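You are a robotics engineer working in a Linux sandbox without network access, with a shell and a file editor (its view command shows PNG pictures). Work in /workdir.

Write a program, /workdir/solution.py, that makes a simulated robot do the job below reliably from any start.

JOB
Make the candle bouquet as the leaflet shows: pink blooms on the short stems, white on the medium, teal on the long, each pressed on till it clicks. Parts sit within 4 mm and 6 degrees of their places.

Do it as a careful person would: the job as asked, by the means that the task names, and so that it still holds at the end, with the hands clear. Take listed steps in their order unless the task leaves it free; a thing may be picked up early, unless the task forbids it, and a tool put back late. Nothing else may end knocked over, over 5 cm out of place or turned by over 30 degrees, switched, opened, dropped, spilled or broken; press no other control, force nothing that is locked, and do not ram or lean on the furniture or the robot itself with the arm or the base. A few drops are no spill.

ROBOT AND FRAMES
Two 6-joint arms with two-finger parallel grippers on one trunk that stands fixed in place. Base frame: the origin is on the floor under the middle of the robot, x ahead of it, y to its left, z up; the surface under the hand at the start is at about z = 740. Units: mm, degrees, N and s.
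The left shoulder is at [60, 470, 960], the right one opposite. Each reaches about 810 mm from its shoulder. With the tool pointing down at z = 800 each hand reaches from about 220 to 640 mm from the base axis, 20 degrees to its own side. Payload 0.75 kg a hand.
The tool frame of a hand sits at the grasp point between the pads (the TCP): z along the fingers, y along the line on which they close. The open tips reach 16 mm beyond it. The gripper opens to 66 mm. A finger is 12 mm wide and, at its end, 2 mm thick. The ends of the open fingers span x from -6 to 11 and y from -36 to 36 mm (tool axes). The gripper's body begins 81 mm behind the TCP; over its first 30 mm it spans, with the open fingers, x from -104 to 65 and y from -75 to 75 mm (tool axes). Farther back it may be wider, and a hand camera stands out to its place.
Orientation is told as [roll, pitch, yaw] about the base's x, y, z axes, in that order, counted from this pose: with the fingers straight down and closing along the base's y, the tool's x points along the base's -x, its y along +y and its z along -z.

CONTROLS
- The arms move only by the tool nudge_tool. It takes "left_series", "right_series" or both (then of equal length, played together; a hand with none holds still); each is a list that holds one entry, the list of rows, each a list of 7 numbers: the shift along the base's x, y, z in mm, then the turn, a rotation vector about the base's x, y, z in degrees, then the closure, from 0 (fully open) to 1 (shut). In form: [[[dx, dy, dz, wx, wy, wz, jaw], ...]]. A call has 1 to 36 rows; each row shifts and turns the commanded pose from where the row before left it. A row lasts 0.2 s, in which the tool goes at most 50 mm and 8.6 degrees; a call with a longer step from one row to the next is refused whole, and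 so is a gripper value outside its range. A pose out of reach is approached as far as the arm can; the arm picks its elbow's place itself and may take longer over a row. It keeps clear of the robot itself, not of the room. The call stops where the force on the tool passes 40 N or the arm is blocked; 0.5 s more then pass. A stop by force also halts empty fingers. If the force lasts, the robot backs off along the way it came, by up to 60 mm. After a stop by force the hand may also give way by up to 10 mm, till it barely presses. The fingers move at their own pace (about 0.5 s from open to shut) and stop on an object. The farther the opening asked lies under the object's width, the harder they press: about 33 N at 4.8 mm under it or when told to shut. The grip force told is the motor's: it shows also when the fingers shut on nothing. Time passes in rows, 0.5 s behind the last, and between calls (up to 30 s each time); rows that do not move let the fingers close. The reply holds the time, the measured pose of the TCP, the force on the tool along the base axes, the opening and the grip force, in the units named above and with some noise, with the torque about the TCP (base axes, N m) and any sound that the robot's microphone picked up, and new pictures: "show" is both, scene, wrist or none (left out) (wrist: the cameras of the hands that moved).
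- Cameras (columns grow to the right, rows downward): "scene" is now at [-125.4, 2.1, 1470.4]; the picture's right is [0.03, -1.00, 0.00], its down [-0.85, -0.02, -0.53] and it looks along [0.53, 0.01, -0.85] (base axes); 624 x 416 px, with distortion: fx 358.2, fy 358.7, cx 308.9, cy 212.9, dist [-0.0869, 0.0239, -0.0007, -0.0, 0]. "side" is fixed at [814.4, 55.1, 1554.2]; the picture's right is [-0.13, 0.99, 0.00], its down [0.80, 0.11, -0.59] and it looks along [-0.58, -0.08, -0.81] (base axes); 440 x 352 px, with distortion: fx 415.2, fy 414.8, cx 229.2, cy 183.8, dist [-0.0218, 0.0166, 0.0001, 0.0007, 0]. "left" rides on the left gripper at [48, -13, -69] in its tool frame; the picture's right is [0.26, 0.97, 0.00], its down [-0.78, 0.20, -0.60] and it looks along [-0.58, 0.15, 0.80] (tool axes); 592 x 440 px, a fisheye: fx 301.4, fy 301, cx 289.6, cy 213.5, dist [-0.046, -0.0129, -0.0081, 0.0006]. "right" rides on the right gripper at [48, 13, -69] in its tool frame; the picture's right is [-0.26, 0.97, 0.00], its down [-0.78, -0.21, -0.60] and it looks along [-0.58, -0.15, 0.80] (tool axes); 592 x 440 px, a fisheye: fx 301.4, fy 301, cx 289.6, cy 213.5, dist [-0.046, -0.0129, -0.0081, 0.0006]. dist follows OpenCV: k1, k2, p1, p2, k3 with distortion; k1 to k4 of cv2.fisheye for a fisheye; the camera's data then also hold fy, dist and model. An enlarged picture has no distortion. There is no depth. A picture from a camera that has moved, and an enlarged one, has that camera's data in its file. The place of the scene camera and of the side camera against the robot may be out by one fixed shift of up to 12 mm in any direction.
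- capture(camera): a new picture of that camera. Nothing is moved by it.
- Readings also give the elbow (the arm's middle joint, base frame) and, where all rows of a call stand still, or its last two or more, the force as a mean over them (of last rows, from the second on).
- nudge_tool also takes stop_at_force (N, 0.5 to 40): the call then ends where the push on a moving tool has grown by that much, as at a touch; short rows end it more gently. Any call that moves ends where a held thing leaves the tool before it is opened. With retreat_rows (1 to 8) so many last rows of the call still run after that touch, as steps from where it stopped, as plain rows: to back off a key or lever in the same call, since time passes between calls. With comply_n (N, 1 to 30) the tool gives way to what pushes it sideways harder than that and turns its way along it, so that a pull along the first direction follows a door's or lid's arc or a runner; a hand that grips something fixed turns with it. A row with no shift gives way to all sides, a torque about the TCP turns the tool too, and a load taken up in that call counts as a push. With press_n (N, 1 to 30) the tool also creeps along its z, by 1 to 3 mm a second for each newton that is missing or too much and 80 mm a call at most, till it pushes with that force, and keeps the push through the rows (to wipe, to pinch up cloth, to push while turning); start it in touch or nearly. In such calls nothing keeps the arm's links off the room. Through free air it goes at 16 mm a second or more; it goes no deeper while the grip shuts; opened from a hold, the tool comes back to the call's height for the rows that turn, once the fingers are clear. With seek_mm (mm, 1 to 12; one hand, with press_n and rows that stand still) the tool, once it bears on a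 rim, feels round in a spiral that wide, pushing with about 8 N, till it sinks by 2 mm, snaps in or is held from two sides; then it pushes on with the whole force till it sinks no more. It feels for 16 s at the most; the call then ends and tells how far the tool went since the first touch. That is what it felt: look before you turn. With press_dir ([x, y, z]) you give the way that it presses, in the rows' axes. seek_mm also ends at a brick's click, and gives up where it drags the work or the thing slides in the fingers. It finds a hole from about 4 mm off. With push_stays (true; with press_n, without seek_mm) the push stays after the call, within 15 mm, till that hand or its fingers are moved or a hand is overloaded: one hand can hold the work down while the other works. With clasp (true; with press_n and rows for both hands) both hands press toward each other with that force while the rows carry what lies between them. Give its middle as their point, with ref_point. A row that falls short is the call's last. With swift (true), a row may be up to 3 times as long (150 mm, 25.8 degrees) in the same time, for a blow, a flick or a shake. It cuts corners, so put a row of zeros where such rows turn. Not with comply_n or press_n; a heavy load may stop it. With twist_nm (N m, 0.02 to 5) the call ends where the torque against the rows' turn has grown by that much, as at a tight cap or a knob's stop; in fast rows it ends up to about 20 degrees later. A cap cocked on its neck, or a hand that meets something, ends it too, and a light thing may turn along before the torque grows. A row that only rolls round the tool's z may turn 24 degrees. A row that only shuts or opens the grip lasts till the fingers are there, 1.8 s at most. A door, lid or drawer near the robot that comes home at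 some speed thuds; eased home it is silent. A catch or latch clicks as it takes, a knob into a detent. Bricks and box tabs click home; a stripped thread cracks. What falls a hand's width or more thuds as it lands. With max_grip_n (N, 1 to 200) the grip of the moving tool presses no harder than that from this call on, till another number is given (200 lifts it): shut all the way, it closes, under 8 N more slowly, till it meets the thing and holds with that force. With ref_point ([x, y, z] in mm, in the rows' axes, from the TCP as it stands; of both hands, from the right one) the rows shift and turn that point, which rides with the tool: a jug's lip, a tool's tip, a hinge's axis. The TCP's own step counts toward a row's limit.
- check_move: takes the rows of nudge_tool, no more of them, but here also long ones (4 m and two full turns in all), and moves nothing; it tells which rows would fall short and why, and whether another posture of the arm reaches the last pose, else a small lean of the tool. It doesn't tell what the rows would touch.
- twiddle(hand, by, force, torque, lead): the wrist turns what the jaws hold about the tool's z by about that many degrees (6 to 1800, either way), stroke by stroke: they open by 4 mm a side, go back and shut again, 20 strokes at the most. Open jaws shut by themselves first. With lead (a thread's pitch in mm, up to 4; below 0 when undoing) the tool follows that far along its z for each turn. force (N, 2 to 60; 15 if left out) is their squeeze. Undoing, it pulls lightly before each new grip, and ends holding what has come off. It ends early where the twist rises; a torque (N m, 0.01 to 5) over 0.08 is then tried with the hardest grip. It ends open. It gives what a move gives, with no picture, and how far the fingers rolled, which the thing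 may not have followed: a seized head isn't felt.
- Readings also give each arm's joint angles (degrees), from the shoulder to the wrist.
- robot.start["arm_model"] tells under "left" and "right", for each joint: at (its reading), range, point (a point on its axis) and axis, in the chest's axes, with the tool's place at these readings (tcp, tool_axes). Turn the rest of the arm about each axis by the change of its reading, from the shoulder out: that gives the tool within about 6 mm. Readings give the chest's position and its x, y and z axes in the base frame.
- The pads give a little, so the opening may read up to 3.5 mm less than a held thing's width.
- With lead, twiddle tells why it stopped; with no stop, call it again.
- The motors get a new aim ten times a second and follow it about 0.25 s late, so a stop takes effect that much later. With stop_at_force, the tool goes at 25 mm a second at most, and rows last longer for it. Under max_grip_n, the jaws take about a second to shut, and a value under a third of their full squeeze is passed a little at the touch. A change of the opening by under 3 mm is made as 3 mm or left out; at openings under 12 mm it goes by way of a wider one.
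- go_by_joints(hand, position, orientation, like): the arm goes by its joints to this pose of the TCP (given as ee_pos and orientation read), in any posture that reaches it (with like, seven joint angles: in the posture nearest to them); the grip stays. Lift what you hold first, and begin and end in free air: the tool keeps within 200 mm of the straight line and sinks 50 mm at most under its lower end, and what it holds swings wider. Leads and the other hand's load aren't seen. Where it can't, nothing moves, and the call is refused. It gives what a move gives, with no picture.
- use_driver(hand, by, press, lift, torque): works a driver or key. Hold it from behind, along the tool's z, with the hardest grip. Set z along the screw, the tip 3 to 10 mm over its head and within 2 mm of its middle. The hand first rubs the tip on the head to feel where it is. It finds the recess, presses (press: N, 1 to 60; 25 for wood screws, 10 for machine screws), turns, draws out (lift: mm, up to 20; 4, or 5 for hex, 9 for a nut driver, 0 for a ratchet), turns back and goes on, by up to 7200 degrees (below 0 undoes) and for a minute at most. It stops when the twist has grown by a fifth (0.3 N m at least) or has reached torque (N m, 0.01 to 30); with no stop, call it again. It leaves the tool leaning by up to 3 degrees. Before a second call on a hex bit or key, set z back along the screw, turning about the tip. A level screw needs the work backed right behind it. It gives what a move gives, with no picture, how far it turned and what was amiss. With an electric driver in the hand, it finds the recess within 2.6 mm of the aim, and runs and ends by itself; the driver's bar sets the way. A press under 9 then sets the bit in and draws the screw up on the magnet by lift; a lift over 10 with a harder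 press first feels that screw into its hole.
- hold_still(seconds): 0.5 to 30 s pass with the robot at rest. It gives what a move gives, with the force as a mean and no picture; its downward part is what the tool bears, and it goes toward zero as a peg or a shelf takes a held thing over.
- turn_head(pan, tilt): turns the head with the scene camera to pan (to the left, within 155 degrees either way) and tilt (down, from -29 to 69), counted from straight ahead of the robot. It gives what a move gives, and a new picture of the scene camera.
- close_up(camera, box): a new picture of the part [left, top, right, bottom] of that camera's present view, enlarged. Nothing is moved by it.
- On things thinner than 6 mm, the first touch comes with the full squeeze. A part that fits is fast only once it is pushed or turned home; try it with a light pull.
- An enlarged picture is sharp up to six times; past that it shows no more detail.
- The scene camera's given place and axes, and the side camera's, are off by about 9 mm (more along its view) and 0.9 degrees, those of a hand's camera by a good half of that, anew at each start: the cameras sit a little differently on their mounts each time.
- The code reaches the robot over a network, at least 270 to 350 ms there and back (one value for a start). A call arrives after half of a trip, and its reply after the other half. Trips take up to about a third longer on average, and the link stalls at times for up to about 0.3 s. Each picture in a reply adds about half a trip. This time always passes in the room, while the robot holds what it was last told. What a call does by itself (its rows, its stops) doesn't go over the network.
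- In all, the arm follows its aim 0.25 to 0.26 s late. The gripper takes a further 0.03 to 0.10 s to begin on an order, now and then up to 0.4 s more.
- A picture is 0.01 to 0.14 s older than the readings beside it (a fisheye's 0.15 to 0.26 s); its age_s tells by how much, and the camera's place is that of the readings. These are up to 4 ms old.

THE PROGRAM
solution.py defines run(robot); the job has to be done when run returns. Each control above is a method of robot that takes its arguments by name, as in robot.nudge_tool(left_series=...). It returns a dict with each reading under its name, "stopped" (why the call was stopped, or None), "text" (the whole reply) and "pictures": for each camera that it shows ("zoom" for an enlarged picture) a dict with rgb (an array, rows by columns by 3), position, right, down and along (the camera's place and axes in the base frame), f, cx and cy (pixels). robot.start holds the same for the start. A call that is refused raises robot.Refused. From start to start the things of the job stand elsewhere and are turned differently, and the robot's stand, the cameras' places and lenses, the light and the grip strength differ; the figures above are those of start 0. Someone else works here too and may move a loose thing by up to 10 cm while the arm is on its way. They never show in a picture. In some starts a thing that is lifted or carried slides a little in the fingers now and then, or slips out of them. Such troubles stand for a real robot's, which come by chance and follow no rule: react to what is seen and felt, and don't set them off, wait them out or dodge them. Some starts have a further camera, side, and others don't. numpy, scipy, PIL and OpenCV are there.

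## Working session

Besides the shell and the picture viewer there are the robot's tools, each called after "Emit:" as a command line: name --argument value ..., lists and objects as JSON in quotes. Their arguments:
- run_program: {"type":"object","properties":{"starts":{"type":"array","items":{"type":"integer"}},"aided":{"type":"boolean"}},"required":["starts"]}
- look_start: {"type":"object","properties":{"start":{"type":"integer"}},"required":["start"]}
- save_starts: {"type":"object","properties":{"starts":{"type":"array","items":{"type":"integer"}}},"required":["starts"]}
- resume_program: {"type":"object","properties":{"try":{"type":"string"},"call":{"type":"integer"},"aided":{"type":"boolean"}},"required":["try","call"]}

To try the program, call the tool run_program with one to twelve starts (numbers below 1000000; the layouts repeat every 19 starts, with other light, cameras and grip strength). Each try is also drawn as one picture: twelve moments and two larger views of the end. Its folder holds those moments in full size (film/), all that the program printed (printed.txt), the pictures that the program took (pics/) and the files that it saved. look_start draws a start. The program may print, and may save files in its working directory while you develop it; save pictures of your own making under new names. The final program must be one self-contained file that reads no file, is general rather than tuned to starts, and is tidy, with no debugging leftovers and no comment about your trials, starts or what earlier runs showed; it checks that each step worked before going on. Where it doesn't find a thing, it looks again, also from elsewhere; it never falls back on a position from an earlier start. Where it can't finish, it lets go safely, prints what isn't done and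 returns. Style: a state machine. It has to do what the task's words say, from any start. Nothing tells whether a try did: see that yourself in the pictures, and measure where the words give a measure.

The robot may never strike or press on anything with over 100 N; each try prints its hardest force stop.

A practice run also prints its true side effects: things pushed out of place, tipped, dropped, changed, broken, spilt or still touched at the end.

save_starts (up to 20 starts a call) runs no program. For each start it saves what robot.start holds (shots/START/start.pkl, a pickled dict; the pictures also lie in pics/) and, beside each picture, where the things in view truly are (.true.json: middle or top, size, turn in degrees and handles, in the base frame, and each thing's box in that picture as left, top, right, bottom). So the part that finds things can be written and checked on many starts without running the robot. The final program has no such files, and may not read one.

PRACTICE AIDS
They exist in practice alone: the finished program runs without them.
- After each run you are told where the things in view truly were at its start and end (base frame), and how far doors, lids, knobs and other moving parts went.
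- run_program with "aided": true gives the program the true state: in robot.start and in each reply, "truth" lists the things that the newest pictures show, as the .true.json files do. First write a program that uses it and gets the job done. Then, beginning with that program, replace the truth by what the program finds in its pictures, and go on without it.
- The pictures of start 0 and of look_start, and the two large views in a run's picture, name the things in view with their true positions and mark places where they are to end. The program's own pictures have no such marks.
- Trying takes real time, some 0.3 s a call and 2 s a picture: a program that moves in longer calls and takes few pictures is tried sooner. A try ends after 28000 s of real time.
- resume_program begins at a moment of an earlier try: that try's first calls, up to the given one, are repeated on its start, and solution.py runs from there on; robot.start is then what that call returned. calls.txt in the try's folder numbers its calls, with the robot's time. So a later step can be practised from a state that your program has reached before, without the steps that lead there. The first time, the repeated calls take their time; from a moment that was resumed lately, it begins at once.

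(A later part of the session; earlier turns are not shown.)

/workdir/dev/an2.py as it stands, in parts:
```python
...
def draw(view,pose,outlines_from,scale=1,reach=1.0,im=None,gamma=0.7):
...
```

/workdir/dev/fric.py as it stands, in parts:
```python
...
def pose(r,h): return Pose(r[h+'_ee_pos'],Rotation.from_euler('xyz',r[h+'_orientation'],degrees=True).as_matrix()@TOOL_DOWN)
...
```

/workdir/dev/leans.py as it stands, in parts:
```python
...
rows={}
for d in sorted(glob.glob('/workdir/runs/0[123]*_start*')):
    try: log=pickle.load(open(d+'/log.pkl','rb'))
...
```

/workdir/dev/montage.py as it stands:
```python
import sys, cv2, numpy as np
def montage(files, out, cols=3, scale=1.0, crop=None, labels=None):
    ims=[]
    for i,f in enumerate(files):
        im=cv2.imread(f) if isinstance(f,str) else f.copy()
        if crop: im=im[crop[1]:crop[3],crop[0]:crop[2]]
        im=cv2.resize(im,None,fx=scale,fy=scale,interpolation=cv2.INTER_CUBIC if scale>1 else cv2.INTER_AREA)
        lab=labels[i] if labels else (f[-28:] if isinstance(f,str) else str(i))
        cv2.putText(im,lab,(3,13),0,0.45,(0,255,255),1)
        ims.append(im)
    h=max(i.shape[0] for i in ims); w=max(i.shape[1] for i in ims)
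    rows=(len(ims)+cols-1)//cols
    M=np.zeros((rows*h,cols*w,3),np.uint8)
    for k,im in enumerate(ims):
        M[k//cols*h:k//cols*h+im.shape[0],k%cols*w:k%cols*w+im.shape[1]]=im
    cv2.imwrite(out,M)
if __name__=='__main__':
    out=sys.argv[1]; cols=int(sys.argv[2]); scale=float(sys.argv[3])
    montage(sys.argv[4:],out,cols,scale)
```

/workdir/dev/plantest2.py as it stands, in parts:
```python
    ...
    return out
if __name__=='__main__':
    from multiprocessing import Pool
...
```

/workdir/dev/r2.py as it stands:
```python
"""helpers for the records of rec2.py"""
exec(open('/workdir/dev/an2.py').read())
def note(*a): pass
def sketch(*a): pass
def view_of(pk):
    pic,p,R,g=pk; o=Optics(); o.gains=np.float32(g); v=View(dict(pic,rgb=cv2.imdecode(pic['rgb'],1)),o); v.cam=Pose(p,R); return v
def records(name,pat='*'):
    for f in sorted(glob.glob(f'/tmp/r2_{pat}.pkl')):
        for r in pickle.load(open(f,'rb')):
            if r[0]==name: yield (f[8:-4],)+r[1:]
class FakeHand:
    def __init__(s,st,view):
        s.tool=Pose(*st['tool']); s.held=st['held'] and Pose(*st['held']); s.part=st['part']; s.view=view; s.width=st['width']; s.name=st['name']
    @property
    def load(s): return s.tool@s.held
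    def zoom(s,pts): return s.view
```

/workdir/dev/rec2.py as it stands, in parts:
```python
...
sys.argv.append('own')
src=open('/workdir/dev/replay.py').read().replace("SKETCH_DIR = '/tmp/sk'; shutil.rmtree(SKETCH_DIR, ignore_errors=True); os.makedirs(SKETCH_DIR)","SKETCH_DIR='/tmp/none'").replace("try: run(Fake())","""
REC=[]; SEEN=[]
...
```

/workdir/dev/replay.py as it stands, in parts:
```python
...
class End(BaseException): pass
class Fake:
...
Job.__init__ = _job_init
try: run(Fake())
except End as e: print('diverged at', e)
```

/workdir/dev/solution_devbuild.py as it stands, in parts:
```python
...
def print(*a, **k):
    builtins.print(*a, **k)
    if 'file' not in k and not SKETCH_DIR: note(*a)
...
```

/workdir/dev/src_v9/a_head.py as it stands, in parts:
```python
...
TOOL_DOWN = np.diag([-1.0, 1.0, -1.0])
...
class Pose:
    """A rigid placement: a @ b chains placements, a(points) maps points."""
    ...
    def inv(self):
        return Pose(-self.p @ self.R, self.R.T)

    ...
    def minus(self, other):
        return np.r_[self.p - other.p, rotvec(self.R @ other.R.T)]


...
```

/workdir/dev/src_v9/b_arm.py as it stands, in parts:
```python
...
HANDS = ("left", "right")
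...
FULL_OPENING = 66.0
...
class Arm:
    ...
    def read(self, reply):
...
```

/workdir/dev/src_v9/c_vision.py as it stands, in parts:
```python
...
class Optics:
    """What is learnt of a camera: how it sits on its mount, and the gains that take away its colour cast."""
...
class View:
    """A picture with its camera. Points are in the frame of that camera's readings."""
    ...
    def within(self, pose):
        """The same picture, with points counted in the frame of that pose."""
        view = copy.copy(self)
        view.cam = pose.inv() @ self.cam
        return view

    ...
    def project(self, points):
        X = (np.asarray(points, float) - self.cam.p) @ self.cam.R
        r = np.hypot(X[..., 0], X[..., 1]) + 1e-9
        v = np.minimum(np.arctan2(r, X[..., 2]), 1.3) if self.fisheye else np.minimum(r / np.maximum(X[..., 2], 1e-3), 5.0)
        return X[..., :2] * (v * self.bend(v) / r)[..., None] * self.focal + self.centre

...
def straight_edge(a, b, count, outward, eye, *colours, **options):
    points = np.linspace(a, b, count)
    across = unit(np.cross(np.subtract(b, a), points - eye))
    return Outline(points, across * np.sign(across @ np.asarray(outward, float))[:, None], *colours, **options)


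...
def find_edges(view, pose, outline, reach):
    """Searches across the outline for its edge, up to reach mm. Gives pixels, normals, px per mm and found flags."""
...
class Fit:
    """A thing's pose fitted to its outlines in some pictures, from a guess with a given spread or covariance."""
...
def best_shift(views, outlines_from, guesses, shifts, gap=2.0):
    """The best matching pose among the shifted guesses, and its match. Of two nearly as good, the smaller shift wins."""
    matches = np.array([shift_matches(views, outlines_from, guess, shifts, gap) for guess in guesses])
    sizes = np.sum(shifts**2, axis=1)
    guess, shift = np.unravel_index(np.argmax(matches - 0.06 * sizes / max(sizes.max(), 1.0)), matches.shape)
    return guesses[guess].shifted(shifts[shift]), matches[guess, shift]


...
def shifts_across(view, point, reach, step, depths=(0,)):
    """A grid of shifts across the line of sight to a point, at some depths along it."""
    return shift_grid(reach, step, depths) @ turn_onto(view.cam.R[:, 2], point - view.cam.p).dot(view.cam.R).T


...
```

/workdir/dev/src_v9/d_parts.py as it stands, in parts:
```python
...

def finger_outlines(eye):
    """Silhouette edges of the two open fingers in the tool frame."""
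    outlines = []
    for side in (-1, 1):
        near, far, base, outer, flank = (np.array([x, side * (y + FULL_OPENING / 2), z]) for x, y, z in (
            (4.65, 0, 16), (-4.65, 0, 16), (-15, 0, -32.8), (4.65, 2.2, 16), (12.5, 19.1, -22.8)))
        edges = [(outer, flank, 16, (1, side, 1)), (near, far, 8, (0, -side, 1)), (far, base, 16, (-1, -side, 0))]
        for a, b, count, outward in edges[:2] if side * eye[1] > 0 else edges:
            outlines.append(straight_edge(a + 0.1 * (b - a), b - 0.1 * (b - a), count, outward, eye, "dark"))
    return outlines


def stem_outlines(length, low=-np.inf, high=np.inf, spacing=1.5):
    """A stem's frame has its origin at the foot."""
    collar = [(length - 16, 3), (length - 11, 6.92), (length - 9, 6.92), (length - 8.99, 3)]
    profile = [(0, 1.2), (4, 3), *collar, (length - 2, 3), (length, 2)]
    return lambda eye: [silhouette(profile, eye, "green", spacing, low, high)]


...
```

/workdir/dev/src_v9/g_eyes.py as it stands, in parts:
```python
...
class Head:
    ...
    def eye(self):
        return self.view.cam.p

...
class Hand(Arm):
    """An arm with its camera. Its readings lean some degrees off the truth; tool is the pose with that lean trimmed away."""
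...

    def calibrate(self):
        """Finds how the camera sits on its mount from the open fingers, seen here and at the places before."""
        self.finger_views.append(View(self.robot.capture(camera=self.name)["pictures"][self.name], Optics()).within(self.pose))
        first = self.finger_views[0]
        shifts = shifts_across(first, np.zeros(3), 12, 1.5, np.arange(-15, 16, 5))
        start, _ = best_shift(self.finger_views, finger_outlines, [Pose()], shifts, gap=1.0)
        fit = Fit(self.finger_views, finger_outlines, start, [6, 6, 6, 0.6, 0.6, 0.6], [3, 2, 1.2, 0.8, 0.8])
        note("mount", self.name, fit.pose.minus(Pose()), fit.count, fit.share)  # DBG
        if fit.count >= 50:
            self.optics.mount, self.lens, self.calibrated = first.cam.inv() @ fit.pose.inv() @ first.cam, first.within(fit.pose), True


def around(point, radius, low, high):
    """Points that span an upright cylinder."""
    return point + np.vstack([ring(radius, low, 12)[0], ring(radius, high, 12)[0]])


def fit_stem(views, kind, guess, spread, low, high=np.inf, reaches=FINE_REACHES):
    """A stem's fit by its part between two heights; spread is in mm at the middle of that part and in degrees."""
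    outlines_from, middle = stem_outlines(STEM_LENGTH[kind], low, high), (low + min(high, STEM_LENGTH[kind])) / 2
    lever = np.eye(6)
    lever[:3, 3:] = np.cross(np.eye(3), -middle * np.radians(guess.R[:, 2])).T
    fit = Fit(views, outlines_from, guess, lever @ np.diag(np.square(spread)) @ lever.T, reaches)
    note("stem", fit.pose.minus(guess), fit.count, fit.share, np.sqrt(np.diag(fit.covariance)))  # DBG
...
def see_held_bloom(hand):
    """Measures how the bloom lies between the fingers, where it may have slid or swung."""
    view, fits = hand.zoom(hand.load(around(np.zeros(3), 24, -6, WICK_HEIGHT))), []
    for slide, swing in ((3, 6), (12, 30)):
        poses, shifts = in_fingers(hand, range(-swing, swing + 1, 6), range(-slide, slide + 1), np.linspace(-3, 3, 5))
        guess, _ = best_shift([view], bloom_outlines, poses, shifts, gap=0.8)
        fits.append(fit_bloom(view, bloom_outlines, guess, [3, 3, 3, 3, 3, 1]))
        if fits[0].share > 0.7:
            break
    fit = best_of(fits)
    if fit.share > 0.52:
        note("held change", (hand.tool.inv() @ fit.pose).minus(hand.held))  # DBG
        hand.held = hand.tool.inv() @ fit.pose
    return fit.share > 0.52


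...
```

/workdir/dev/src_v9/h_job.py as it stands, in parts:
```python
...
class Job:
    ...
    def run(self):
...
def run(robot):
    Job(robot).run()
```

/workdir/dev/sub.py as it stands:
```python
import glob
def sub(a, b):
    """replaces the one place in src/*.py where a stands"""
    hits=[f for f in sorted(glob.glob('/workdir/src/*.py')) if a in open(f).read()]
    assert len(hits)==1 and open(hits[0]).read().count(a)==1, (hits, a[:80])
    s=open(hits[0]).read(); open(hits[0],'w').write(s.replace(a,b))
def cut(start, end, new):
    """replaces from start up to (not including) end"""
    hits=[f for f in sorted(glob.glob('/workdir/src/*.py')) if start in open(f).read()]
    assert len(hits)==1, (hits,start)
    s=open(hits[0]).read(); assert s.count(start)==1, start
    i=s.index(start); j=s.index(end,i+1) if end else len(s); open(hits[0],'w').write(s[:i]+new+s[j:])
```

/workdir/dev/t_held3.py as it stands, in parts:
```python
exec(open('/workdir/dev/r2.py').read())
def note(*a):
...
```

View /workdir/runs/038_start79/film.png

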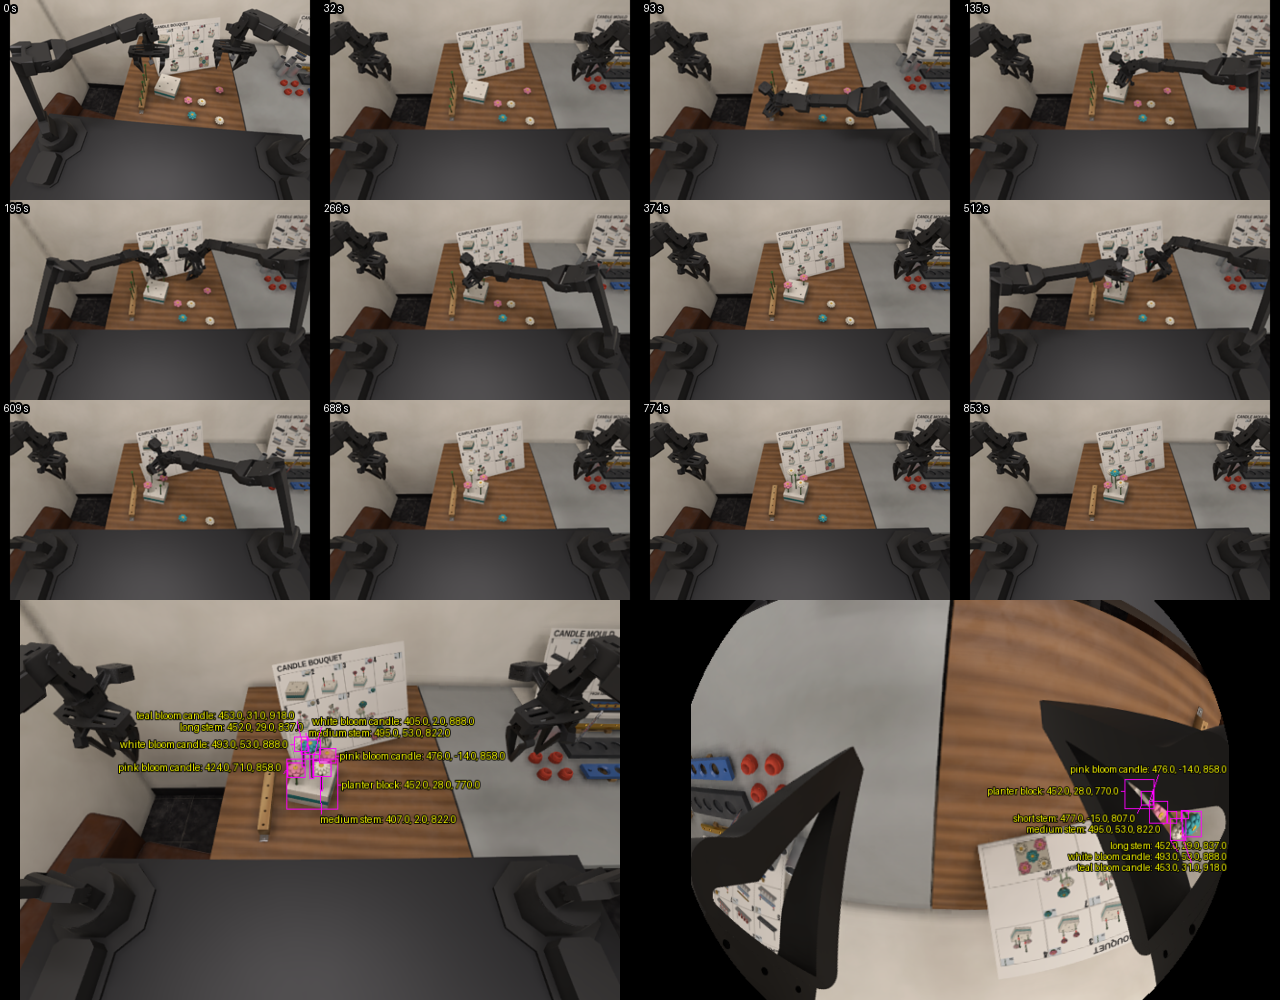

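```bash
cd /workdir && cat dev/trk.py; grep -n "== \|width\|held change\|move \|engaged\|held stem" runs/038_start79/notes.txt | cut -c1-150 | sed -n 1,90p
```

```text
"""trk.py RUNDIR hand word a b: hand pose and the true place of the nearest thing in the tool frame"""
import sys,pickle,numpy as np
from scipy.spatial.transform import Rotation
np.set_printoptions(precision=1,suppress=True,linewidth=200)
R,p=np.eye(3),np.zeros(3)
L=pickle.load(open(sys.argv[1]+'/log.pkl','rb')); h=sys.argv[2]
for i in range(int(sys.argv[4]),int(sys.argv[5])):
    n,kw,r=L[i]
    if isinstance(r,str): print(i,n,r); continue
    s=''
    if h+'_ee_pos' in r:
        R=Rotation.from_euler('xyz',r[h+'_orientation'],degrees=True).as_matrix()@np.diag([-1,1,-1.]); p=np.array(r[h+'_ee_pos'])
        s=f"{p} {r[h+'_orientation']} w{r[h+'_grip_width']} F{r[h+'_force']}"
    c=[(R.T@(np.array(t['centre'])-p),t) for t in r.get('truth') or [] if sys.argv[3] in t['name']]
    if c:
        v,t=min(c,key=lambda x:np.linalg.norm(x[0])); s+=f" | {t['name'][:8]} {t['centre']} tilt {t['tilt']} in tool {v}"
    print(i,n[:6],[k[:5]+str(len(kw[k][0])) for k in kw if 'series' in k],r.get('time_s'),s,r.get('heard',''))
1:[0 0s] == PREPARE
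13:[21 49s] == SURVEY
17:[25 49s] == PLAN
18:[25 49s] move short right ('slot', 0) 1 40.0 58.03 70.67 1.77
19:[25 49s] == FETCH
30:[37 92s] width 6.1
31:[40 97s] == PLANT
59:[61 129s] == SURVEY
63:[67 141s] == PLAN
64:[67 141s] move short left ('slot', 1) 3 40.0 -75.46 -88.83 1.18
65:[67 141s] == FETCH
77:[79 171s] width 4.6
78:[82 177s] == PLANT
112:[103 211s] == SURVEY
116:[109 223s] == PLAN
117:[109 223s] move pink right ('loose', 0) 1 40.0 -10.01 55.67 0.83
118:[109 223s] == FETCH
128:[120 248s] width 43.7
129:[122 251s] == CROWN
132:[126 258s] held change [-1.15  0.95 -0.02 -0.67 -0.33  0.56]
139:[134 271s] engaged [-0.08  0.78  3.94 -0.05  0.2  -0.21] [0.7 0.7 2. ]
149:[145 289s] == SURVEY
153:[150 296s] == PLAN
154:[150 296s] move pink left ('loose', 0) 3 40.0 -25.34 -38.83 0.84
155:[150 296s] == FETCH
163:[162 326s] width 42.0
164:[164 329s] == CROWN
167:[168 334s] held change [-0.85  3.18  0.04  0.4  -0.04 -0.34]
174:[175 346s] engaged [ 0.02  2.04  2.31 -0.01 -0.15 -0.1 ] [ 1.2 -0.5  2.3]
184:[186 364s] == SURVEY
188:[191 371s] == PLAN
189:[191 371s] move medium left ('slot', 2) 4 35.0 -71.46 -78.18 0.38
190:[191 371s] == FETCH
202:[205 402s] width 4.0
203:[208 406s] == PLANT
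237:[234 446s] == SURVEY
241:[240 457s] == PLAN
242:[240 457s] move medium left ('slot', 3) 2 30.0 -63.0 -22.8 0.37
243:[240 457s] == FETCH
254:[253 485s] width 1.1
255:[257 490s] held stem 1.0
256:[257 490s] == PLANT
257:[261 498s] held stem 1.0
291:[284 532s] == SURVEY
295:[290 544s] == PLAN
296:[290 544s] move white right ('loose', 1) 4 45.0 69.07 50.05 0.91
297:[290 544s] == FETCH
307:[302 571s] width 43.5
308:[304 575s] == CROWN
311:[308 580s] held change [-0.45 -0.18  0.14  0.19  0.48 -0.18]
318:[316 594s] engaged [ 0.74  0.65  3.05  0.43 -0.18 -0.4 ] [0.9 2.2 4.5]
327:[326 610s] == SURVEY
331:[331 616s] == PLAN
332:[331 616s] move white right ('loose', 0) 2 35.0 98.86 53.33 1.07
333:[331 616s] == FETCH
341:[342 642s] width 44.1
342:[344 646s] == CROWN
345:[348 652s] held change [ 0.89  0.19  0.09  0.11  0.38 -0.08]
352:[356 666s] engaged [ 0.81 -1.57  2.44  0.21 -0.13  0.03] [0.4 1.1 0.9]
360:[365 680s] == SURVEY
364:[370 686s] == PLAN
365:[370 686s] move long left ('slot', 4) 0 35.0 -15.0 -57.92 2.11
366:[370 686s] == FETCH
378:[385 716s] width 4.6
379:[388 721s] == PLANT
413:[414 760s] == SURVEY
417:[420 771s] == PLAN
418:[420 771s] move teal left ('loose', 0) 0 35.0 -88.78 -52.93 0.73
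419:[420 771s] == FETCH
429:[433 798s] width 42.2
430:[435 802s] == CROWN
433:[440 809s] held change [-0.24  3.71 -0.1  -0.13 -0.23  0.1 ]
442:[450 824s] engaged [-0.44  1.1   3.57 -0.43 -0.31 -0.12] [ 0.6 -1.3  3.1]
452:[461 843s] == SURVEY
456:[466 848s] == PLAN
457:[466 848s] == INSPECT
```

```bash
cd /workdir && sed -n 1,13p runs/038_start79/notes.txt | cut -c1-200; grep -h "mount" runs/03[0-8]*/notes.txt | awk '{print $(NF-1), $NF}' | sort -n | head -12; cat > /tmp/rp.py <<'E'
import sys
sys.argv=['x','runs/038_start79','own']
src=open('/workdir/dev/replay.py').read().replace("try: run(Fake())","""
_cal=Hand.calibrate
def cal(self):
    _cal(self)
    fp=(self.finger_views[0].cam@self.optics.mount@self.finger_views[0].cam.inv()).inv()
    for i,v in enumerate(self.finger_views): cv2.imwrite(f'/tmp/fing_{self.name}{i}.png',draw(v,fp,finger_outlines,scale=2))
    if self.name=='right': raise End('cal')
Hand.calibrate=cal
try: run(Fake())""")
exec(src)
E
python3 /tmp/rp.py | tail -3; python3 dev/montage.py /tmp/fing.png 2 0.8 /tmp/fing_left0.png /tmp/fing_left1.png /tmp/fing_right0.png /tmp/fing_right1.png
```

```text
[0 0s] == PREPARE
[6 9s] planter [-9.9  -3.05 10.87 -0.85 -0.94 -2.67] 181 0.75
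[8 9s] survey planter [464.1   12.95] 75.3 rack [324.8 146. ] 0 leaflet (array([ 632., -121.]), 18) [('w', 274, -272), ('w', 382, -184), ('p', 388, -108), ('p', 478, -296), ('t', 292, -128)]
[9 9s]    errors [('pl', [12, -15]), ('lo', [14, -13]), ('wh', [11, -15]), ('wh', [12, -14]), ('pi', [12, -14]), ('pi', [10, -15]), ('te', [11, -14])]
[10 18s] empty 0.0
[13 25s] mount left [ 10.97  -3.25 -10.94  -0.73  -0.05  -0.7 ] 103 0.8
[14 25s] planter [ 1.63 -2.6  -3.45  2.96 -1.16  1.74] 131 0.82
[14 25s] offset left [ 2.91 22.75 -1.  ] [ 0.84 17.25 -0.  ] [ 3.    0.63 -0.82] [0.92 1.   1.1 ]
[16 36s] empty 0.0
[19 43s] mount right [13.19 -0.22 -3.35  0.34  0.62  0.53] 111 0.87
[20 43s] planter [-0.78 -4.69  3.66 -2.14 -0.52 -1.89] 177 0.94
[20 43s] offset right [-14.01  13.37  -6.38] [-14.9   17.31  -0.  ] [-1.02 -1.93  0.26] [0.95 1.   1.06]
[21 49s] == SURVEY
80 0.62
80 0.62
82 0.64
85 0.66
85 0.66
85 0.66
87 0.68
90 0.7
93 0.73
93 0.73
93 0.73
95 0.74
[19 43s] mount right [13.19 -0.22 -3.35  0.34  0.62  0.53] 111 0.87
cpu 3 calls 19 time 43.0
diverged at cal
```

View /tmp/fing.png

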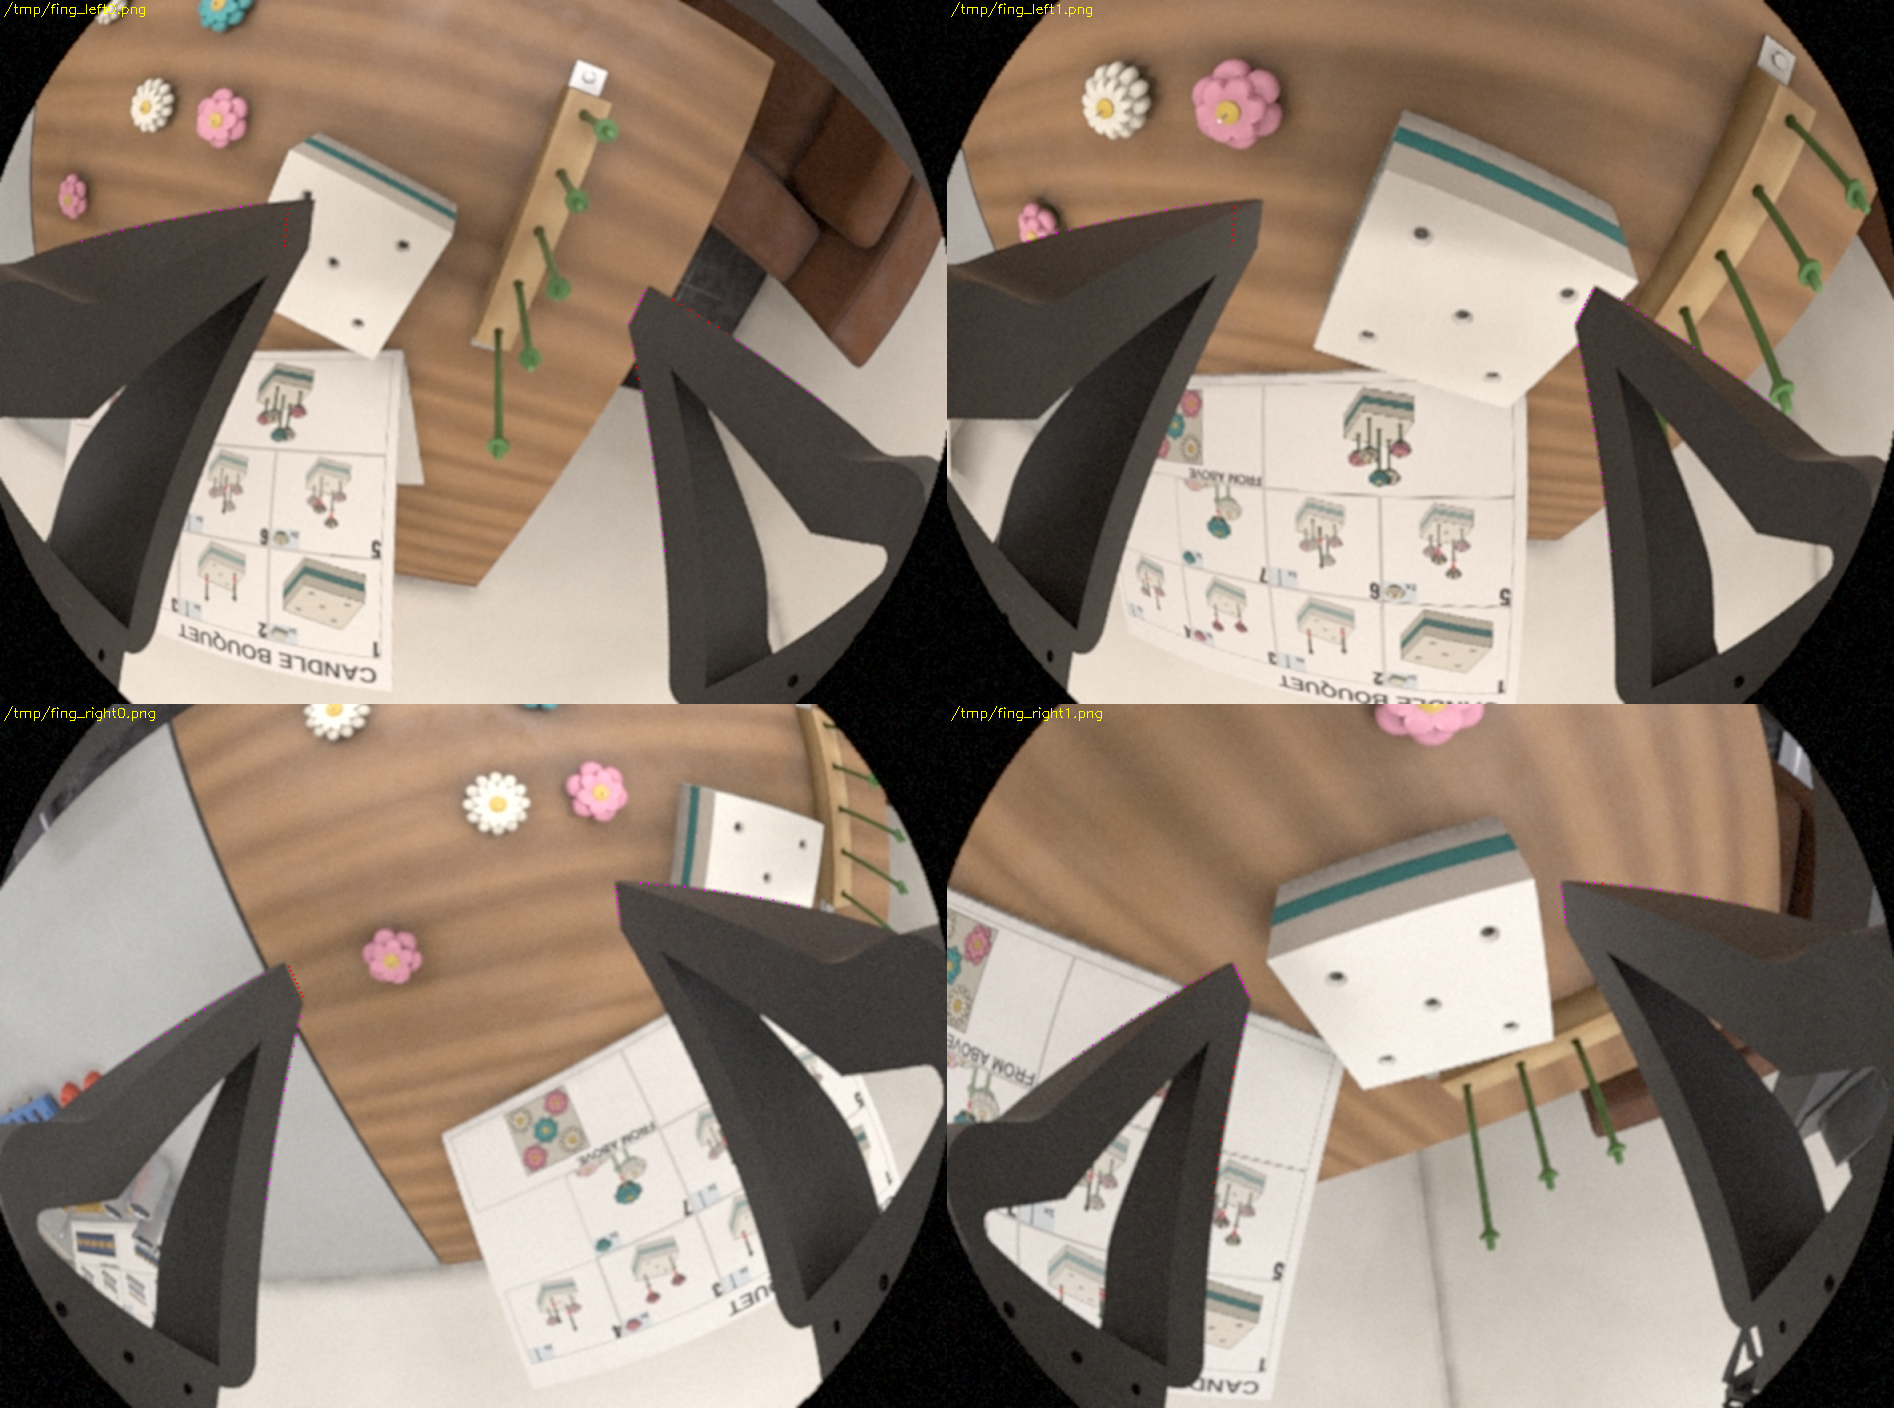

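```bash
cd /workdir && cat > dev/t_cal.py <<'E'
exec(open('/workdir/dev/r2.py').read())
def tool_of(r,h): return Pose(r[h+'_ee_pos'],Rotation.from_euler('xyz',r[h+'_orientation'],degrees=True).as_matrix()@TOOL_DOWN)
def cases():
    seen=set()
    for d in sorted(glob.glob('/workdir/runs/0[123]*_start*'),reverse=True):
        s=int(d.split('start')[1])
        if s in seen or not os.path.exists(d+'/log.pkl') or d[14:17]<'015': continue
        log=pickle.load(open(d+'/log.pkl','rb'))
        if not isinstance(log,list) or len(log)<100 or not os.path.exists(d+'/pics/000_left.png'): continue
        seen.add(s)
        for h in HANDS:
            fs=sorted(glob.glob(f'{d}/pics/*_{h}.png'))[:2]
            v0=View(load(fs[0]),Optics()).within(tool_of(log[0][2],h)); v1=View(load(fs[1]),Optics()); v1.cam=v0.cam
            yield s,h,[v0,v1]
def edge_shares(views,pose):
    out=[]
    for v in views:
        row=[]
        for o in finger_outlines(pose.inv()(v.cam.p)):
            e,n,sc,f,sh=find_edges(v,pose,o,1.0); u=v.project(pose(o.points))
            row.append(np.mean(f&(np.linalg.norm(u-e,axis=1)<0.5*sc)))
        out.append(row)
    return np.max(out,axis=0)
def old(views):
    shifts = shifts_across(views[0], np.zeros(3), 12, 1.5, np.arange(-15, 16, 5))
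    start, m = best_shift(views, finger_outlines, [Pose()], shifts, gap=1.0)
    return Fit(views, finger_outlines, start, [6, 6, 6, 0.6, 0.6, 0.6], [3, 2, 1.2, 0.8, 0.8]),m
if __name__=='__main__':
    M=[]
    for s,h,views in cases():
        fit,m=old(views); sh=edge_shares(views,fit.pose); M.append(fit.pose.minus(Pose()))
        if sh.min()<0.7 or np.linalg.norm(fit.pose.p)>12: print(s,h,fit.pose.minus(Pose()),fit.count,round(fit.share,2),round(m,2),sh)
    M=np.array(M); print(len(M),M.mean(0),M.std(0),np.abs(M).max(0))
E
python3 dev/t_cal.py
```

```text
79 left [ 10.86  -3.05 -10.52  -0.79  -0.17  -0.62] 103 0.8 0.76 [1. 0. 1. 1. 1.]
79 right [13.31 -0.04 -3.26  0.79  0.64  0.84] 121 0.95 0.84 [1. 1. 1. 1. 1.]
65 left [ 2.34 -2.96 10.    0.18  0.52  0.32] 107 0.84 0.87 [1.   1.   1.   0.38 1.  ]
63 right [ 9.54  3.61 -8.38  0.18  0.22  0.24] 120 0.94 0.79 [1. 1. 1. 1. 1.]
73 left [ 5.73  1.59  2.1  -0.41  0.19 -0.01] 98 0.77 0.77 [1.   1.   1.   0.38 1.  ]
73 right [  7.31   3.55 -10.06   0.75  -0.08   0.07] 104 0.81 0.78 [1.   1.   1.   0.94 1.  ]
71 left [ 1.91  4.45  1.27 -0.2  -0.04 -0.13] 86 0.67 0.71 [1.   1.   0.94 0.   1.  ]
67 left [10.99 -2.8  -9.45  0.36 -0.25  0.06] 106 0.83 0.87 [1.   1.   1.   1.   0.94]
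57 right [12.68  0.87  0.9   0.23  0.5   0.24] 114 0.89 0.87 [1.   0.88 1.   1.   1.  ]
56 left [ 8.54 -0.47 -9.61 -0.41  0.31 -0.34] 108 0.84 0.74 [1. 1. 1. 0. 1.]
54 right [ 4.93 -5.63 -7.09  0.61 -0.01  0.45] 86 0.67 0.62 [1.   0.12 1.   1.   1.  ]
42 left [ 8.89 -0.96 -0.85 -0.32 -0.17 -0.27] 104 0.81 0.79 [1.   1.   1.   0.25 1.  ]
51 right [11.8  -2.89 -2.28  0.45  0.68  0.46] 111 0.87 0.97 [1. 0. 1. 1. 1.]
43 right [ 11.05  -1.71 -10.58   0.65   0.34  -0.06] 104 0.81 0.89 [1.   0.12 1.   1.   1.  ]
37 left [ 7.46 -5.99  7.78 -0.16  0.03  0.02] 102 0.8 0.74 [1.   1.   0.94 1.   1.  ]
34 right [  6.13   5.76 -10.43  -0.19  -0.22   0.15] 127 0.99 0.86 [1. 1. 1. 1. 1.]
33 right [ 12.17   0.24 -11.13   0.71   0.28  -0.11] 102 0.8 0.86 [1.   0.12 1.   1.   1.  ]
16 left [-2.82 -4.09 11.18  0.61 -0.27  0.64] 98 0.77 0.76 [1. 1. 1. 1. 1.]
17 left [ 3.94  0.61 -2.99 -0.42  0.43  0.07] 102 0.8 0.8 [1.   1.   1.   0.   0.81]
14 right [12.29  5.93 -0.93  0.12  0.34 -0.43] 115 0.9 0.76 [0.94 1.   0.94 1.   1.  ]
11 left [ 0.46  2.02  4.49 -0.13 -0.18 -0.17] 103 0.8 0.76 [1.   1.   0.88 0.62 1.  ]
11 right [10.14 -3.74 -2.7   0.5   0.01  0.14] 110 0.86 0.95 [1.   0.   1.   0.94 1.  ]
120 [ 3.51 -0.87  0.22  0.13  0.08  0.06] [4.27 3.18 5.31 0.42 0.31 0.36] [13.31  7.64 11.18  0.95  0.84  1.17]
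```

```bash
cd /workdir && cat > dev/t_cal2.py <<'E'
__name__='x'
exec(open('/workdir/dev/t_cal.py').read())
import time
def resid(views,pose):
    out=[]
    for k in range(5):
        r=[]
        for v in views:
            o=finger_outlines(pose.inv()(v.cam.p))[k]
            e,n,sc,f,sh=find_edges(v,pose,o,6.0); u=v.project(pose(o.points))
            r+=list((np.sum((e-u)*n,axis=1)/sc)[f])
        out.append(np.median(r) if len(r)>3 else np.nan)
    return np.array(out)
def new(views):
    fits=[]
    for depth in range(-20,21,5):
        shifts = shifts_across(views[0], np.zeros(3), 15, 1.0, [depth])
        start, m = best_shift(views, finger_outlines, [Pose()], shifts, gap=1.0)
        fits.append(Fit(views, finger_outlines, start, [6, 6, 6, 0.6, 0.6, 0.6], [4, 3, 2, 1.2, 0.8, 0.8]))
    return fits
for s,h,views in cases():
    fit,m=old(views); t=time.time(); fits=new(views); b=max(fits,key=lambda f:f.count); r=resid(views,fit.pose)
    if np.linalg.norm(b.pose.p-fit.pose.p)>0.7 or not np.abs(r).max()<0.4:
        print(s,h,'old',fit.pose.minus(Pose()),fit.count,r,'| new',b.pose.minus(Pose()),b.count,resid(views,b.pose),[f.count for f in fits],round(time.time()-t,1))
E
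python3 dev/t_cal2.py
```

```text
79 left old [ 10.86  -3.05 -10.52  -0.79  -0.17  -0.62] 103 [-0.01  4.33  0.03 -0.06  0.06] | new [ 8.97 -0.04 -4.15 -0.57 -0.13  0.29] 104 [-0.    0.07 -0.   -0.83  0.02] [103, 104, 104, 102, 101, 101, 53, 48, 50] 0.6
59 left old [ 5.85 -6.31 -8.32 -0.13 -0.36 -0.21] 110 [-0.01  0.03  0.02  4.49  0.03] | new [ 5.86 -6.32 -8.34 -0.14 -0.37 -0.22] 110 [-0.01  0.04  0.02  4.5   0.04] [110, 110, 110, 110, 110, 93, 52, 50, 49] 0.6
73 left old [ 5.73  1.59  2.1  -0.41  0.19 -0.01] 98 [ 0.01 -0.01  0.01 -0.51  0.  ] | new [ 5.73  1.59  2.08 -0.43  0.19 -0.02] 98 [ 0.01 -0.    0.01 -0.5   0.  ] [94, 92, 98, 98, 98, 98, 98, 82, 56] 0.6
71 left old [ 1.91  4.45  1.27 -0.2  -0.04 -0.13] 86 [0.01 0.01 0.01 0.93 0.02] | new [ 1.91  4.45  1.25 -0.18 -0.03 -0.12] 86 [0.01 0.01 0.01 0.94 0.02] [64, 78, 85, 86, 86, 86, 86, 86, 49] 0.6
70 left old [-1.92  1.8   3.97  0.05 -0.07  0.06] 100 [0.04 0.02 0.02 1.41 0.03] | new [-1.85  1.77  3.73 -0.14 -0.12 -0.01] 105 [0.04 0.03 0.02 1.57 0.12] [58, 87, 104, 105, 103, 99, 96, 96, 96] 0.6
67 left old [10.99 -2.8  -9.45  0.36 -0.25  0.06] 106 [ 0.02  0.   -0.02 -0.47 -0.06] | new [10.99 -2.8  -9.43  0.38 -0.25  0.07] 106 [ 0.02  0.   -0.01 -0.49 -0.07] [101, 106, 105, 90, 90, 88, 49, 46, 46] 0.6
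66 left old [ 4.6   0.42  2.42 -0.    0.47 -0.29] 103 [-0.01  0.01  0.    2.26  0.02] | new [ 4.62  0.4   2.37 -0.05  0.47 -0.32] 106 [-0.01  0.02  0.01  2.29  0.02] [96, 106, 105, 105, 103, 102, 102, 83, 47] 0.5
61 left old [ 3.24  3.24  7.38 -0.25 -0.12  0.05] 97 [ 0.08 -0.    0.01 -0.42  0.05] | new [ 5.41  0.04  0.47 -0.13  0.08 -0.87] 99 [0.04 4.38 0.02 0.01 0.02] [99, 98, 98, 99, 98, 97, 97, 97, 97] 0.6
58 left old [ 0.77 -0.84  0.02 -0.25 -0.05  0.34] 107 [0.   0.01 0.01 2.   0.03] | new [ 0.77 -0.84  0.03 -0.23 -0.05  0.35] 108 [0.   0.02 0.01 2.12 0.03] [94, 93, 108, 108, 107, 107, 74, 54, 52] 0.6
57 right old [12.68  0.87  0.9   0.23  0.5   0.24] 114 [ 0.   -0.45  0.03  0.01  0.01] | new [12.72  0.9   0.77  0.37  0.52  0.28] 124 [ 0.02 -0.33  0.04  0.    0.01] [108, 108, 124, 114, 112, 113, 92, 87, 46] 0.6
56 left old [ 8.54 -0.47 -9.61 -0.41  0.31 -0.34] 108 [-0.01  0.01  0.   -0.71  0.01] | new [ 8.55 -0.48 -9.63 -0.42  0.31 -0.35] 108 [-0.01  0.01  0.   -0.7   0.02] [108, 108, 108, 91, 87, 87, 56, 56, 56] 0.6
55 left old [ 2.52 -1.82  4.97  0.06 -0.67  0.08] 104 [0.   0.01 0.01 2.39 0.02] | new [ 2.53 -1.82  4.95  0.06 -0.66  0.08] 104 [-0.    0.02  0.01  2.4   0.01] [58, 60, 104, 104, 104, 104, 104, 75, 104] 0.6
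54 left old [ 0.77 -4.57  3.5   0.77 -0.16 -0.06] 99 [0.02 0.86 0.   1.89 0.03] | new [ 0.77 -4.58  3.48  0.76 -0.15 -0.06] 99 [0.01 0.88 0.   1.9  0.03] [60, 99, 99, 99, 99, 92, 93, 93, 93] 0.6
54 right old [ 4.93 -5.63 -7.09  0.61 -0.01  0.45] 86 [ 0.01 -0.58  0.04 -0.01  0.01] | new [  6.17  -3.51 -11.14   0.79   0.09   1.31] 87 [ 0.04 -0.06  0.06 -0.02  2.78] [87, 86, 86, 86, 86, 67, 68, 68, 46] 0.6
50 left old [ 2.51 -0.94 -2.49  0.05  0.38 -0.02] 102 [-0.    0.    0.01 -0.44  0.02] | new [ 2.54 -0.97 -2.57 -0.06  0.4  -0.09] 108 [-0.01  0.   -0.01 -0.37  0.03] [93, 108, 105, 102, 102, 101, 101, 50, 50] 0.6
42 left old [ 8.89 -0.96 -0.85 -0.32 -0.17 -0.27] 104 [ 0.01 -0.   -0.    0.42 -0.  ] | new [ 8.9  -0.97 -0.87 -0.34 -0.18 -0.27] 104 [ 0.01  0.    0.    0.41 -0.  ] [94, 104, 104, 104, 104, 104, 58, 51, 51] 0.6
51 right old [11.8  -2.89 -2.28  0.45  0.68  0.46] 111 [-0.01 -0.88 -0.    0.01  0.01] | new [13.5   0.09 -8.67  0.79  0.76  1.31] 112 [ 0.02 -0.07  0.06 -0.01  4.08] [112, 111, 111, 111, 111, 92, 91, 47, 47] 0.6
43 right old [ 11.05  -1.71 -10.58   0.65   0.34  -0.06] 104 [-0.   -0.71  0.   -0.01  0.01] | new [ 11.05  -1.71 -10.59   0.65   0.34  -0.06] 104 [-0.   -0.71  0.   -0.01  0.01] [104, 104, 104, 104, 104, 65, 65, 55, 50] 0.6
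33 left old [ 1.49 -3.9   3.2  -0.07 -0.33  0.27] 95 [ 0.    0.02 -0.    0.81  0.05] | new [ 1.49 -3.9   3.19 -0.07 -0.33  0.27] 95 [ 0.    0.02 -0.    0.82  0.05] [77, 78, 78, 95, 95, 95, 95, 95, 53] 0.6
16 right old [-2.41  0.67  0.07  0.14  0.09 -0.43] 94 [-0.01  0.53  0.02 -0.01  0.32] | new [-2.41  0.68  0.05  0.14  0.09 -0.43] 94 [-0.01  0.54  0.02 -0.01  0.33] [82, 83, 94, 94, 94, 94, 92, 92, 66] 0.6
17 left old [ 3.94  0.61 -2.99 -0.42  0.43  0.07] 102 [-0.01  0.01  0.   -0.56  0.02] | new [ 3.94  0.61 -3.01 -0.43  0.42  0.06] 102 [-0.01  0.02  0.   -0.55  0.03] [95, 102, 102, 102, 102, 102, 85, 48, 46] 0.6
15 right old [ 7.5  -1.88 -8.1   0.5   0.11  0.41] 115 [ 0.01 -0.47  0.02  0.01  0.01] | new [ 7.51 -1.86 -8.15  0.57  0.1   0.44] 115 [ 0.01 -0.44  0.03  0.01  0.01] [115, 115, 115, 113, 112, 95, 63, 60, 60] 0.7
3 left old [ 6.45 -2.02  0.22  0.2   0.2  -0.19] 106 [0.01 0.   0.02 0.53 0.08] | new [ 6.47 -2.03  0.17  0.15  0.21 -0.21] 106 [0.01 0.   0.02 0.6  0.09] [89, 106, 106, 106, 106, 82, 85, 83, 52] 0.6
14 left old [ 0.06 -2.71  4.02  0.3   0.3   0.05] 88 [0.01 0.02 0.02 2.9  0.04] | new [ 0.06 -2.71  4.01  0.29  0.3   0.05] 88 [0.01 0.03 0.02 2.9  0.04] [57, 75, 88, 88, 88, 88, 88, 79, 79] 0.6
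11 left old [ 0.46  2.02  4.49 -0.13 -0.18 -0.17] 103 [ 0.01  0.86  0.02 -0.46 -0.01] | new [ 0.48  2.    4.43 -0.19 -0.17 -0.19] 107 [ 0.    0.88  0.03 -0.42 -0.01] [58, 96, 96, 107, 106, 103, 102, 88, 61] 0.6
11 right old [10.14 -3.74 -2.7   0.5   0.01  0.14] 110 [-0.01 -0.72  0.01 -0.01  0.  ] | new [10.14 -3.74 -2.7   0.5   0.01  0.14] 110 [-0.01 -0.72  0.01 -0.01  0.  ] [105, 105, 110, 110, 110, 110, 92, 55, 48] 0.6
```

```bash
cd /workdir && cat > /tmp/ed.py <<'E'
exec(open('/workdir/dev/sub.py').read())
cut('def finger_outlines(eye):','def stem_outlines','''def finger_outlines(eye):
    """Silhouette edges of the two open fingers in the tool frame; the last is the tip of the farther one."""
    outlines = []
    for side in (1, -1) if eye[1] > 0 else (-1, 1):
        near, far, base, outer, flank = (np.array([x, side * (y + FULL_OPENING / 2), z]) for x, y, z in (
            (4.65, 0, 16), (-4.65, 0, 16), (-15, 0, -32.8), (4.65, 2.2, 16), (12.5, 19.1, -22.8)))
        edges = [(far, base, 16, (-1, -side, 0)), (outer, flank, 16, (1, side, 1)), (near, far, 8, (0, -side, 1))]
        for a, b, count, outward in edges if outlines else edges[1:]:
            outlines.append(straight_edge(a + 0.1 * (b - a), b - 0.1 * (b - a), count, outward, eye, "dark"))
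    return outlines


''')
cut('    def calibrate(self):','def around(','''    def calibrate(self):
        """Finds how the camera sits on its mount from the open fingers, seen here and at the places before."""
        self.finger_views.append(View(self.robot.capture(camera=self.name)["pictures"][self.name], Optics()).within(self.pose))
        first, (fit, sure) = self.finger_views[0], fit_fingers(self.finger_views)
        note("mount", self.name, fit.pose.minus(Pose()), fit.count, fit.share, sure)  # DBG
        if sure or (fit.count >= 80 and len(self.finger_views) > 3):
            self.optics.mount, self.lens, self.calibrated = first.cam.inv() @ fit.pose.inv() @ first.cam, first.within(fit.pose), True


def fit_fingers(views):
    """The fit of the open fingers that shows the most of each edge, and whether it is sure: long edges alone leave the depth open."""
    shown = {}
    for depth in range(-20, 21, 5):
        start, _ = best_shift(views, finger_outlines, [Pose()], shifts_across(views[0], np.zeros(3), 15, 1.0, [depth]), gap=1.0)
        fit = Fit(views, finger_outlines, start, [6, 6, 6, 0.6, 0.6, 0.6], [4, 3, 2, 1.2, 0.8, 0.8])
        outlines = finger_outlines(fit.pose.inv()(views[0].cam.p))
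        shown[fit] = np.max([[find_edges(view, fit.pose, outline, 1.3)[3].mean() for outline in outlines] for view in views], axis=0)
    fit = max(shown, key=lambda fit: shown[fit][:-1].sum() + 0.5 * shown[fit][-1] + fit.share)
    note("edges", shown[fit])  # DBG
    return fit, shown[fit][:-1].min() > 0.45


''')
sub('for slide, swing in ((3, 6), (12, 30)):','for slide, aside, swing in ((3, 3, 6), (12, 6, 30)):')
sub('range(-slide, slide + 1), np.linspace(-3, 3, 5))','range(-slide, slide + 1), np.arange(-aside, aside + 1, 1.5))')
E
python3 /tmp/ed.py; cat > dev/t_cal3.py <<'E'
__name__='x'
exec(open('/workdir/dev/t_cal.py').read())
def note(*a):
    global EDGES
    if a[0]=='edges': EDGES=a[1]
n=0
for s,h,views in cases():
    fit,m=old(views); b,sure=fit_fingers(views); n+=1
    if np.linalg.norm(b.pose.p-fit.pose.p)>0.5 or not sure or EDGES[:-1].min()<0.8:
        print(s,h,'old',fit.pose.minus(Pose()),fit.count,'| new',b.pose.minus(Pose()),b.count,sure,EDGES)
print(n)
E
python3 dev/t_cal3.py
```

```text
79 left old [ 10.86  -3.05 -10.52  -0.79  -0.17  -0.62] 103 | new [ 8.97 -0.04 -4.15 -0.57 -0.13  0.29] 104 True [1. 1. 1. 1. 1.]
120
```

Emit:
save_starts --starts '[1000,1001,1002,1003,1004,1005,1006,1007,1008,1009,1010,1011,1012,1013,1014,1015,1016,1017,1018,1019]'

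```text
shots/1000: start.pkl, pics/000_scene.true.json, pics/000_right.true.json, pics/000_left.true.json, pics/000_side.true.json
shots/1001: start.pkl, pics/000_scene.true.json, pics/000_right.true.json, pics/000_left.true.json, pics/000_side.true.json
shots/1002: start.pkl, pics/000_scene.true.json, pics/000_right.true.json, pics/000_left.true.json, pics/000_side.true.json
shots/1003: start.pkl, pics/000_scene.true.json, pics/000_right.true.json, pics/000_left.true.json, pics/000_side.true.json
shots/1004: start.pkl, pics/000_scene.true.json, pics/000_right.true.json, pics/000_left.true.json, pics/000_side.true.json
shots/1005: start.pkl, pics/000_scene.true.json, pics/000_right.true.json, pics/000_left.true.json, pics/000_side.true.json
shots/1006: start.pkl, pics/000_scene.true.json, pics/000_right.true.json, pics/000_left.true.json, pics/000_side.true.json
shots/1007: start.pkl, pics/000_scene.true.json, pics/000_right.true.json, pics/000_left.true.json, pics/000_side.true.json
shots/1008: start.pkl, pics/000_scene.true.json, pics/000_right.true.json, pics/000_left.true.json, pics/000_side.true.json
shots/1009: start.pkl, pics/000_scene.true.json, pics/000_right.true.json, pics/000_left.true.json, pics/000_side.true.json
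shots/1010: start.pkl, pics/000_scene.true.json, pics/000_right.true.json, pics/000_left.true.json, pics/000_side.true.json
shots/1011: start.pkl, pics/000_scene.true.json, pics/000_right.true.json, pics/000_left.true.json, pics/000_side.true.json
shots/1012: start.pkl, pics/000_scene.true.json, pics/000_right.true.json, pics/000_left.true.json, pics/000_side.true.json
shots/1013: start.pkl, pics/000_scene.true.json, pics/000_right.true.json, pics/000_left.true.json, pics/000_side.true.json
shots/1014: start.pkl, pics/000_scene.true.json, pics/000_right.true.json, pics/000_left.true.json, pics/000_side.true.json
shots/1015: start.pkl, pics/000_scene.true.json, pics/000_right.true.json, pics/000_left.true.json, pics/000_side.true.json
shots/1016: start.pkl, pics/000_scene.true.json, pics/000_right.true.json, pics/000_left.true.json, pics/000_side.true.json
shots/1017: start.pkl, pics/000_scene.true.json, pics/000_right.true.json, pics/000_left.true.json, pics/000_side.true.json
shots/1018: start.pkl, pics/000_scene.true.json, pics/000_right.true.json, pics/000_left.true.json, pics/000_side.true.json
shots/1019: start.pkl, pics/000_scene.true.json, pics/000_right.true.json, pics/000_left.true.json, pics/000_side.true.json
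```

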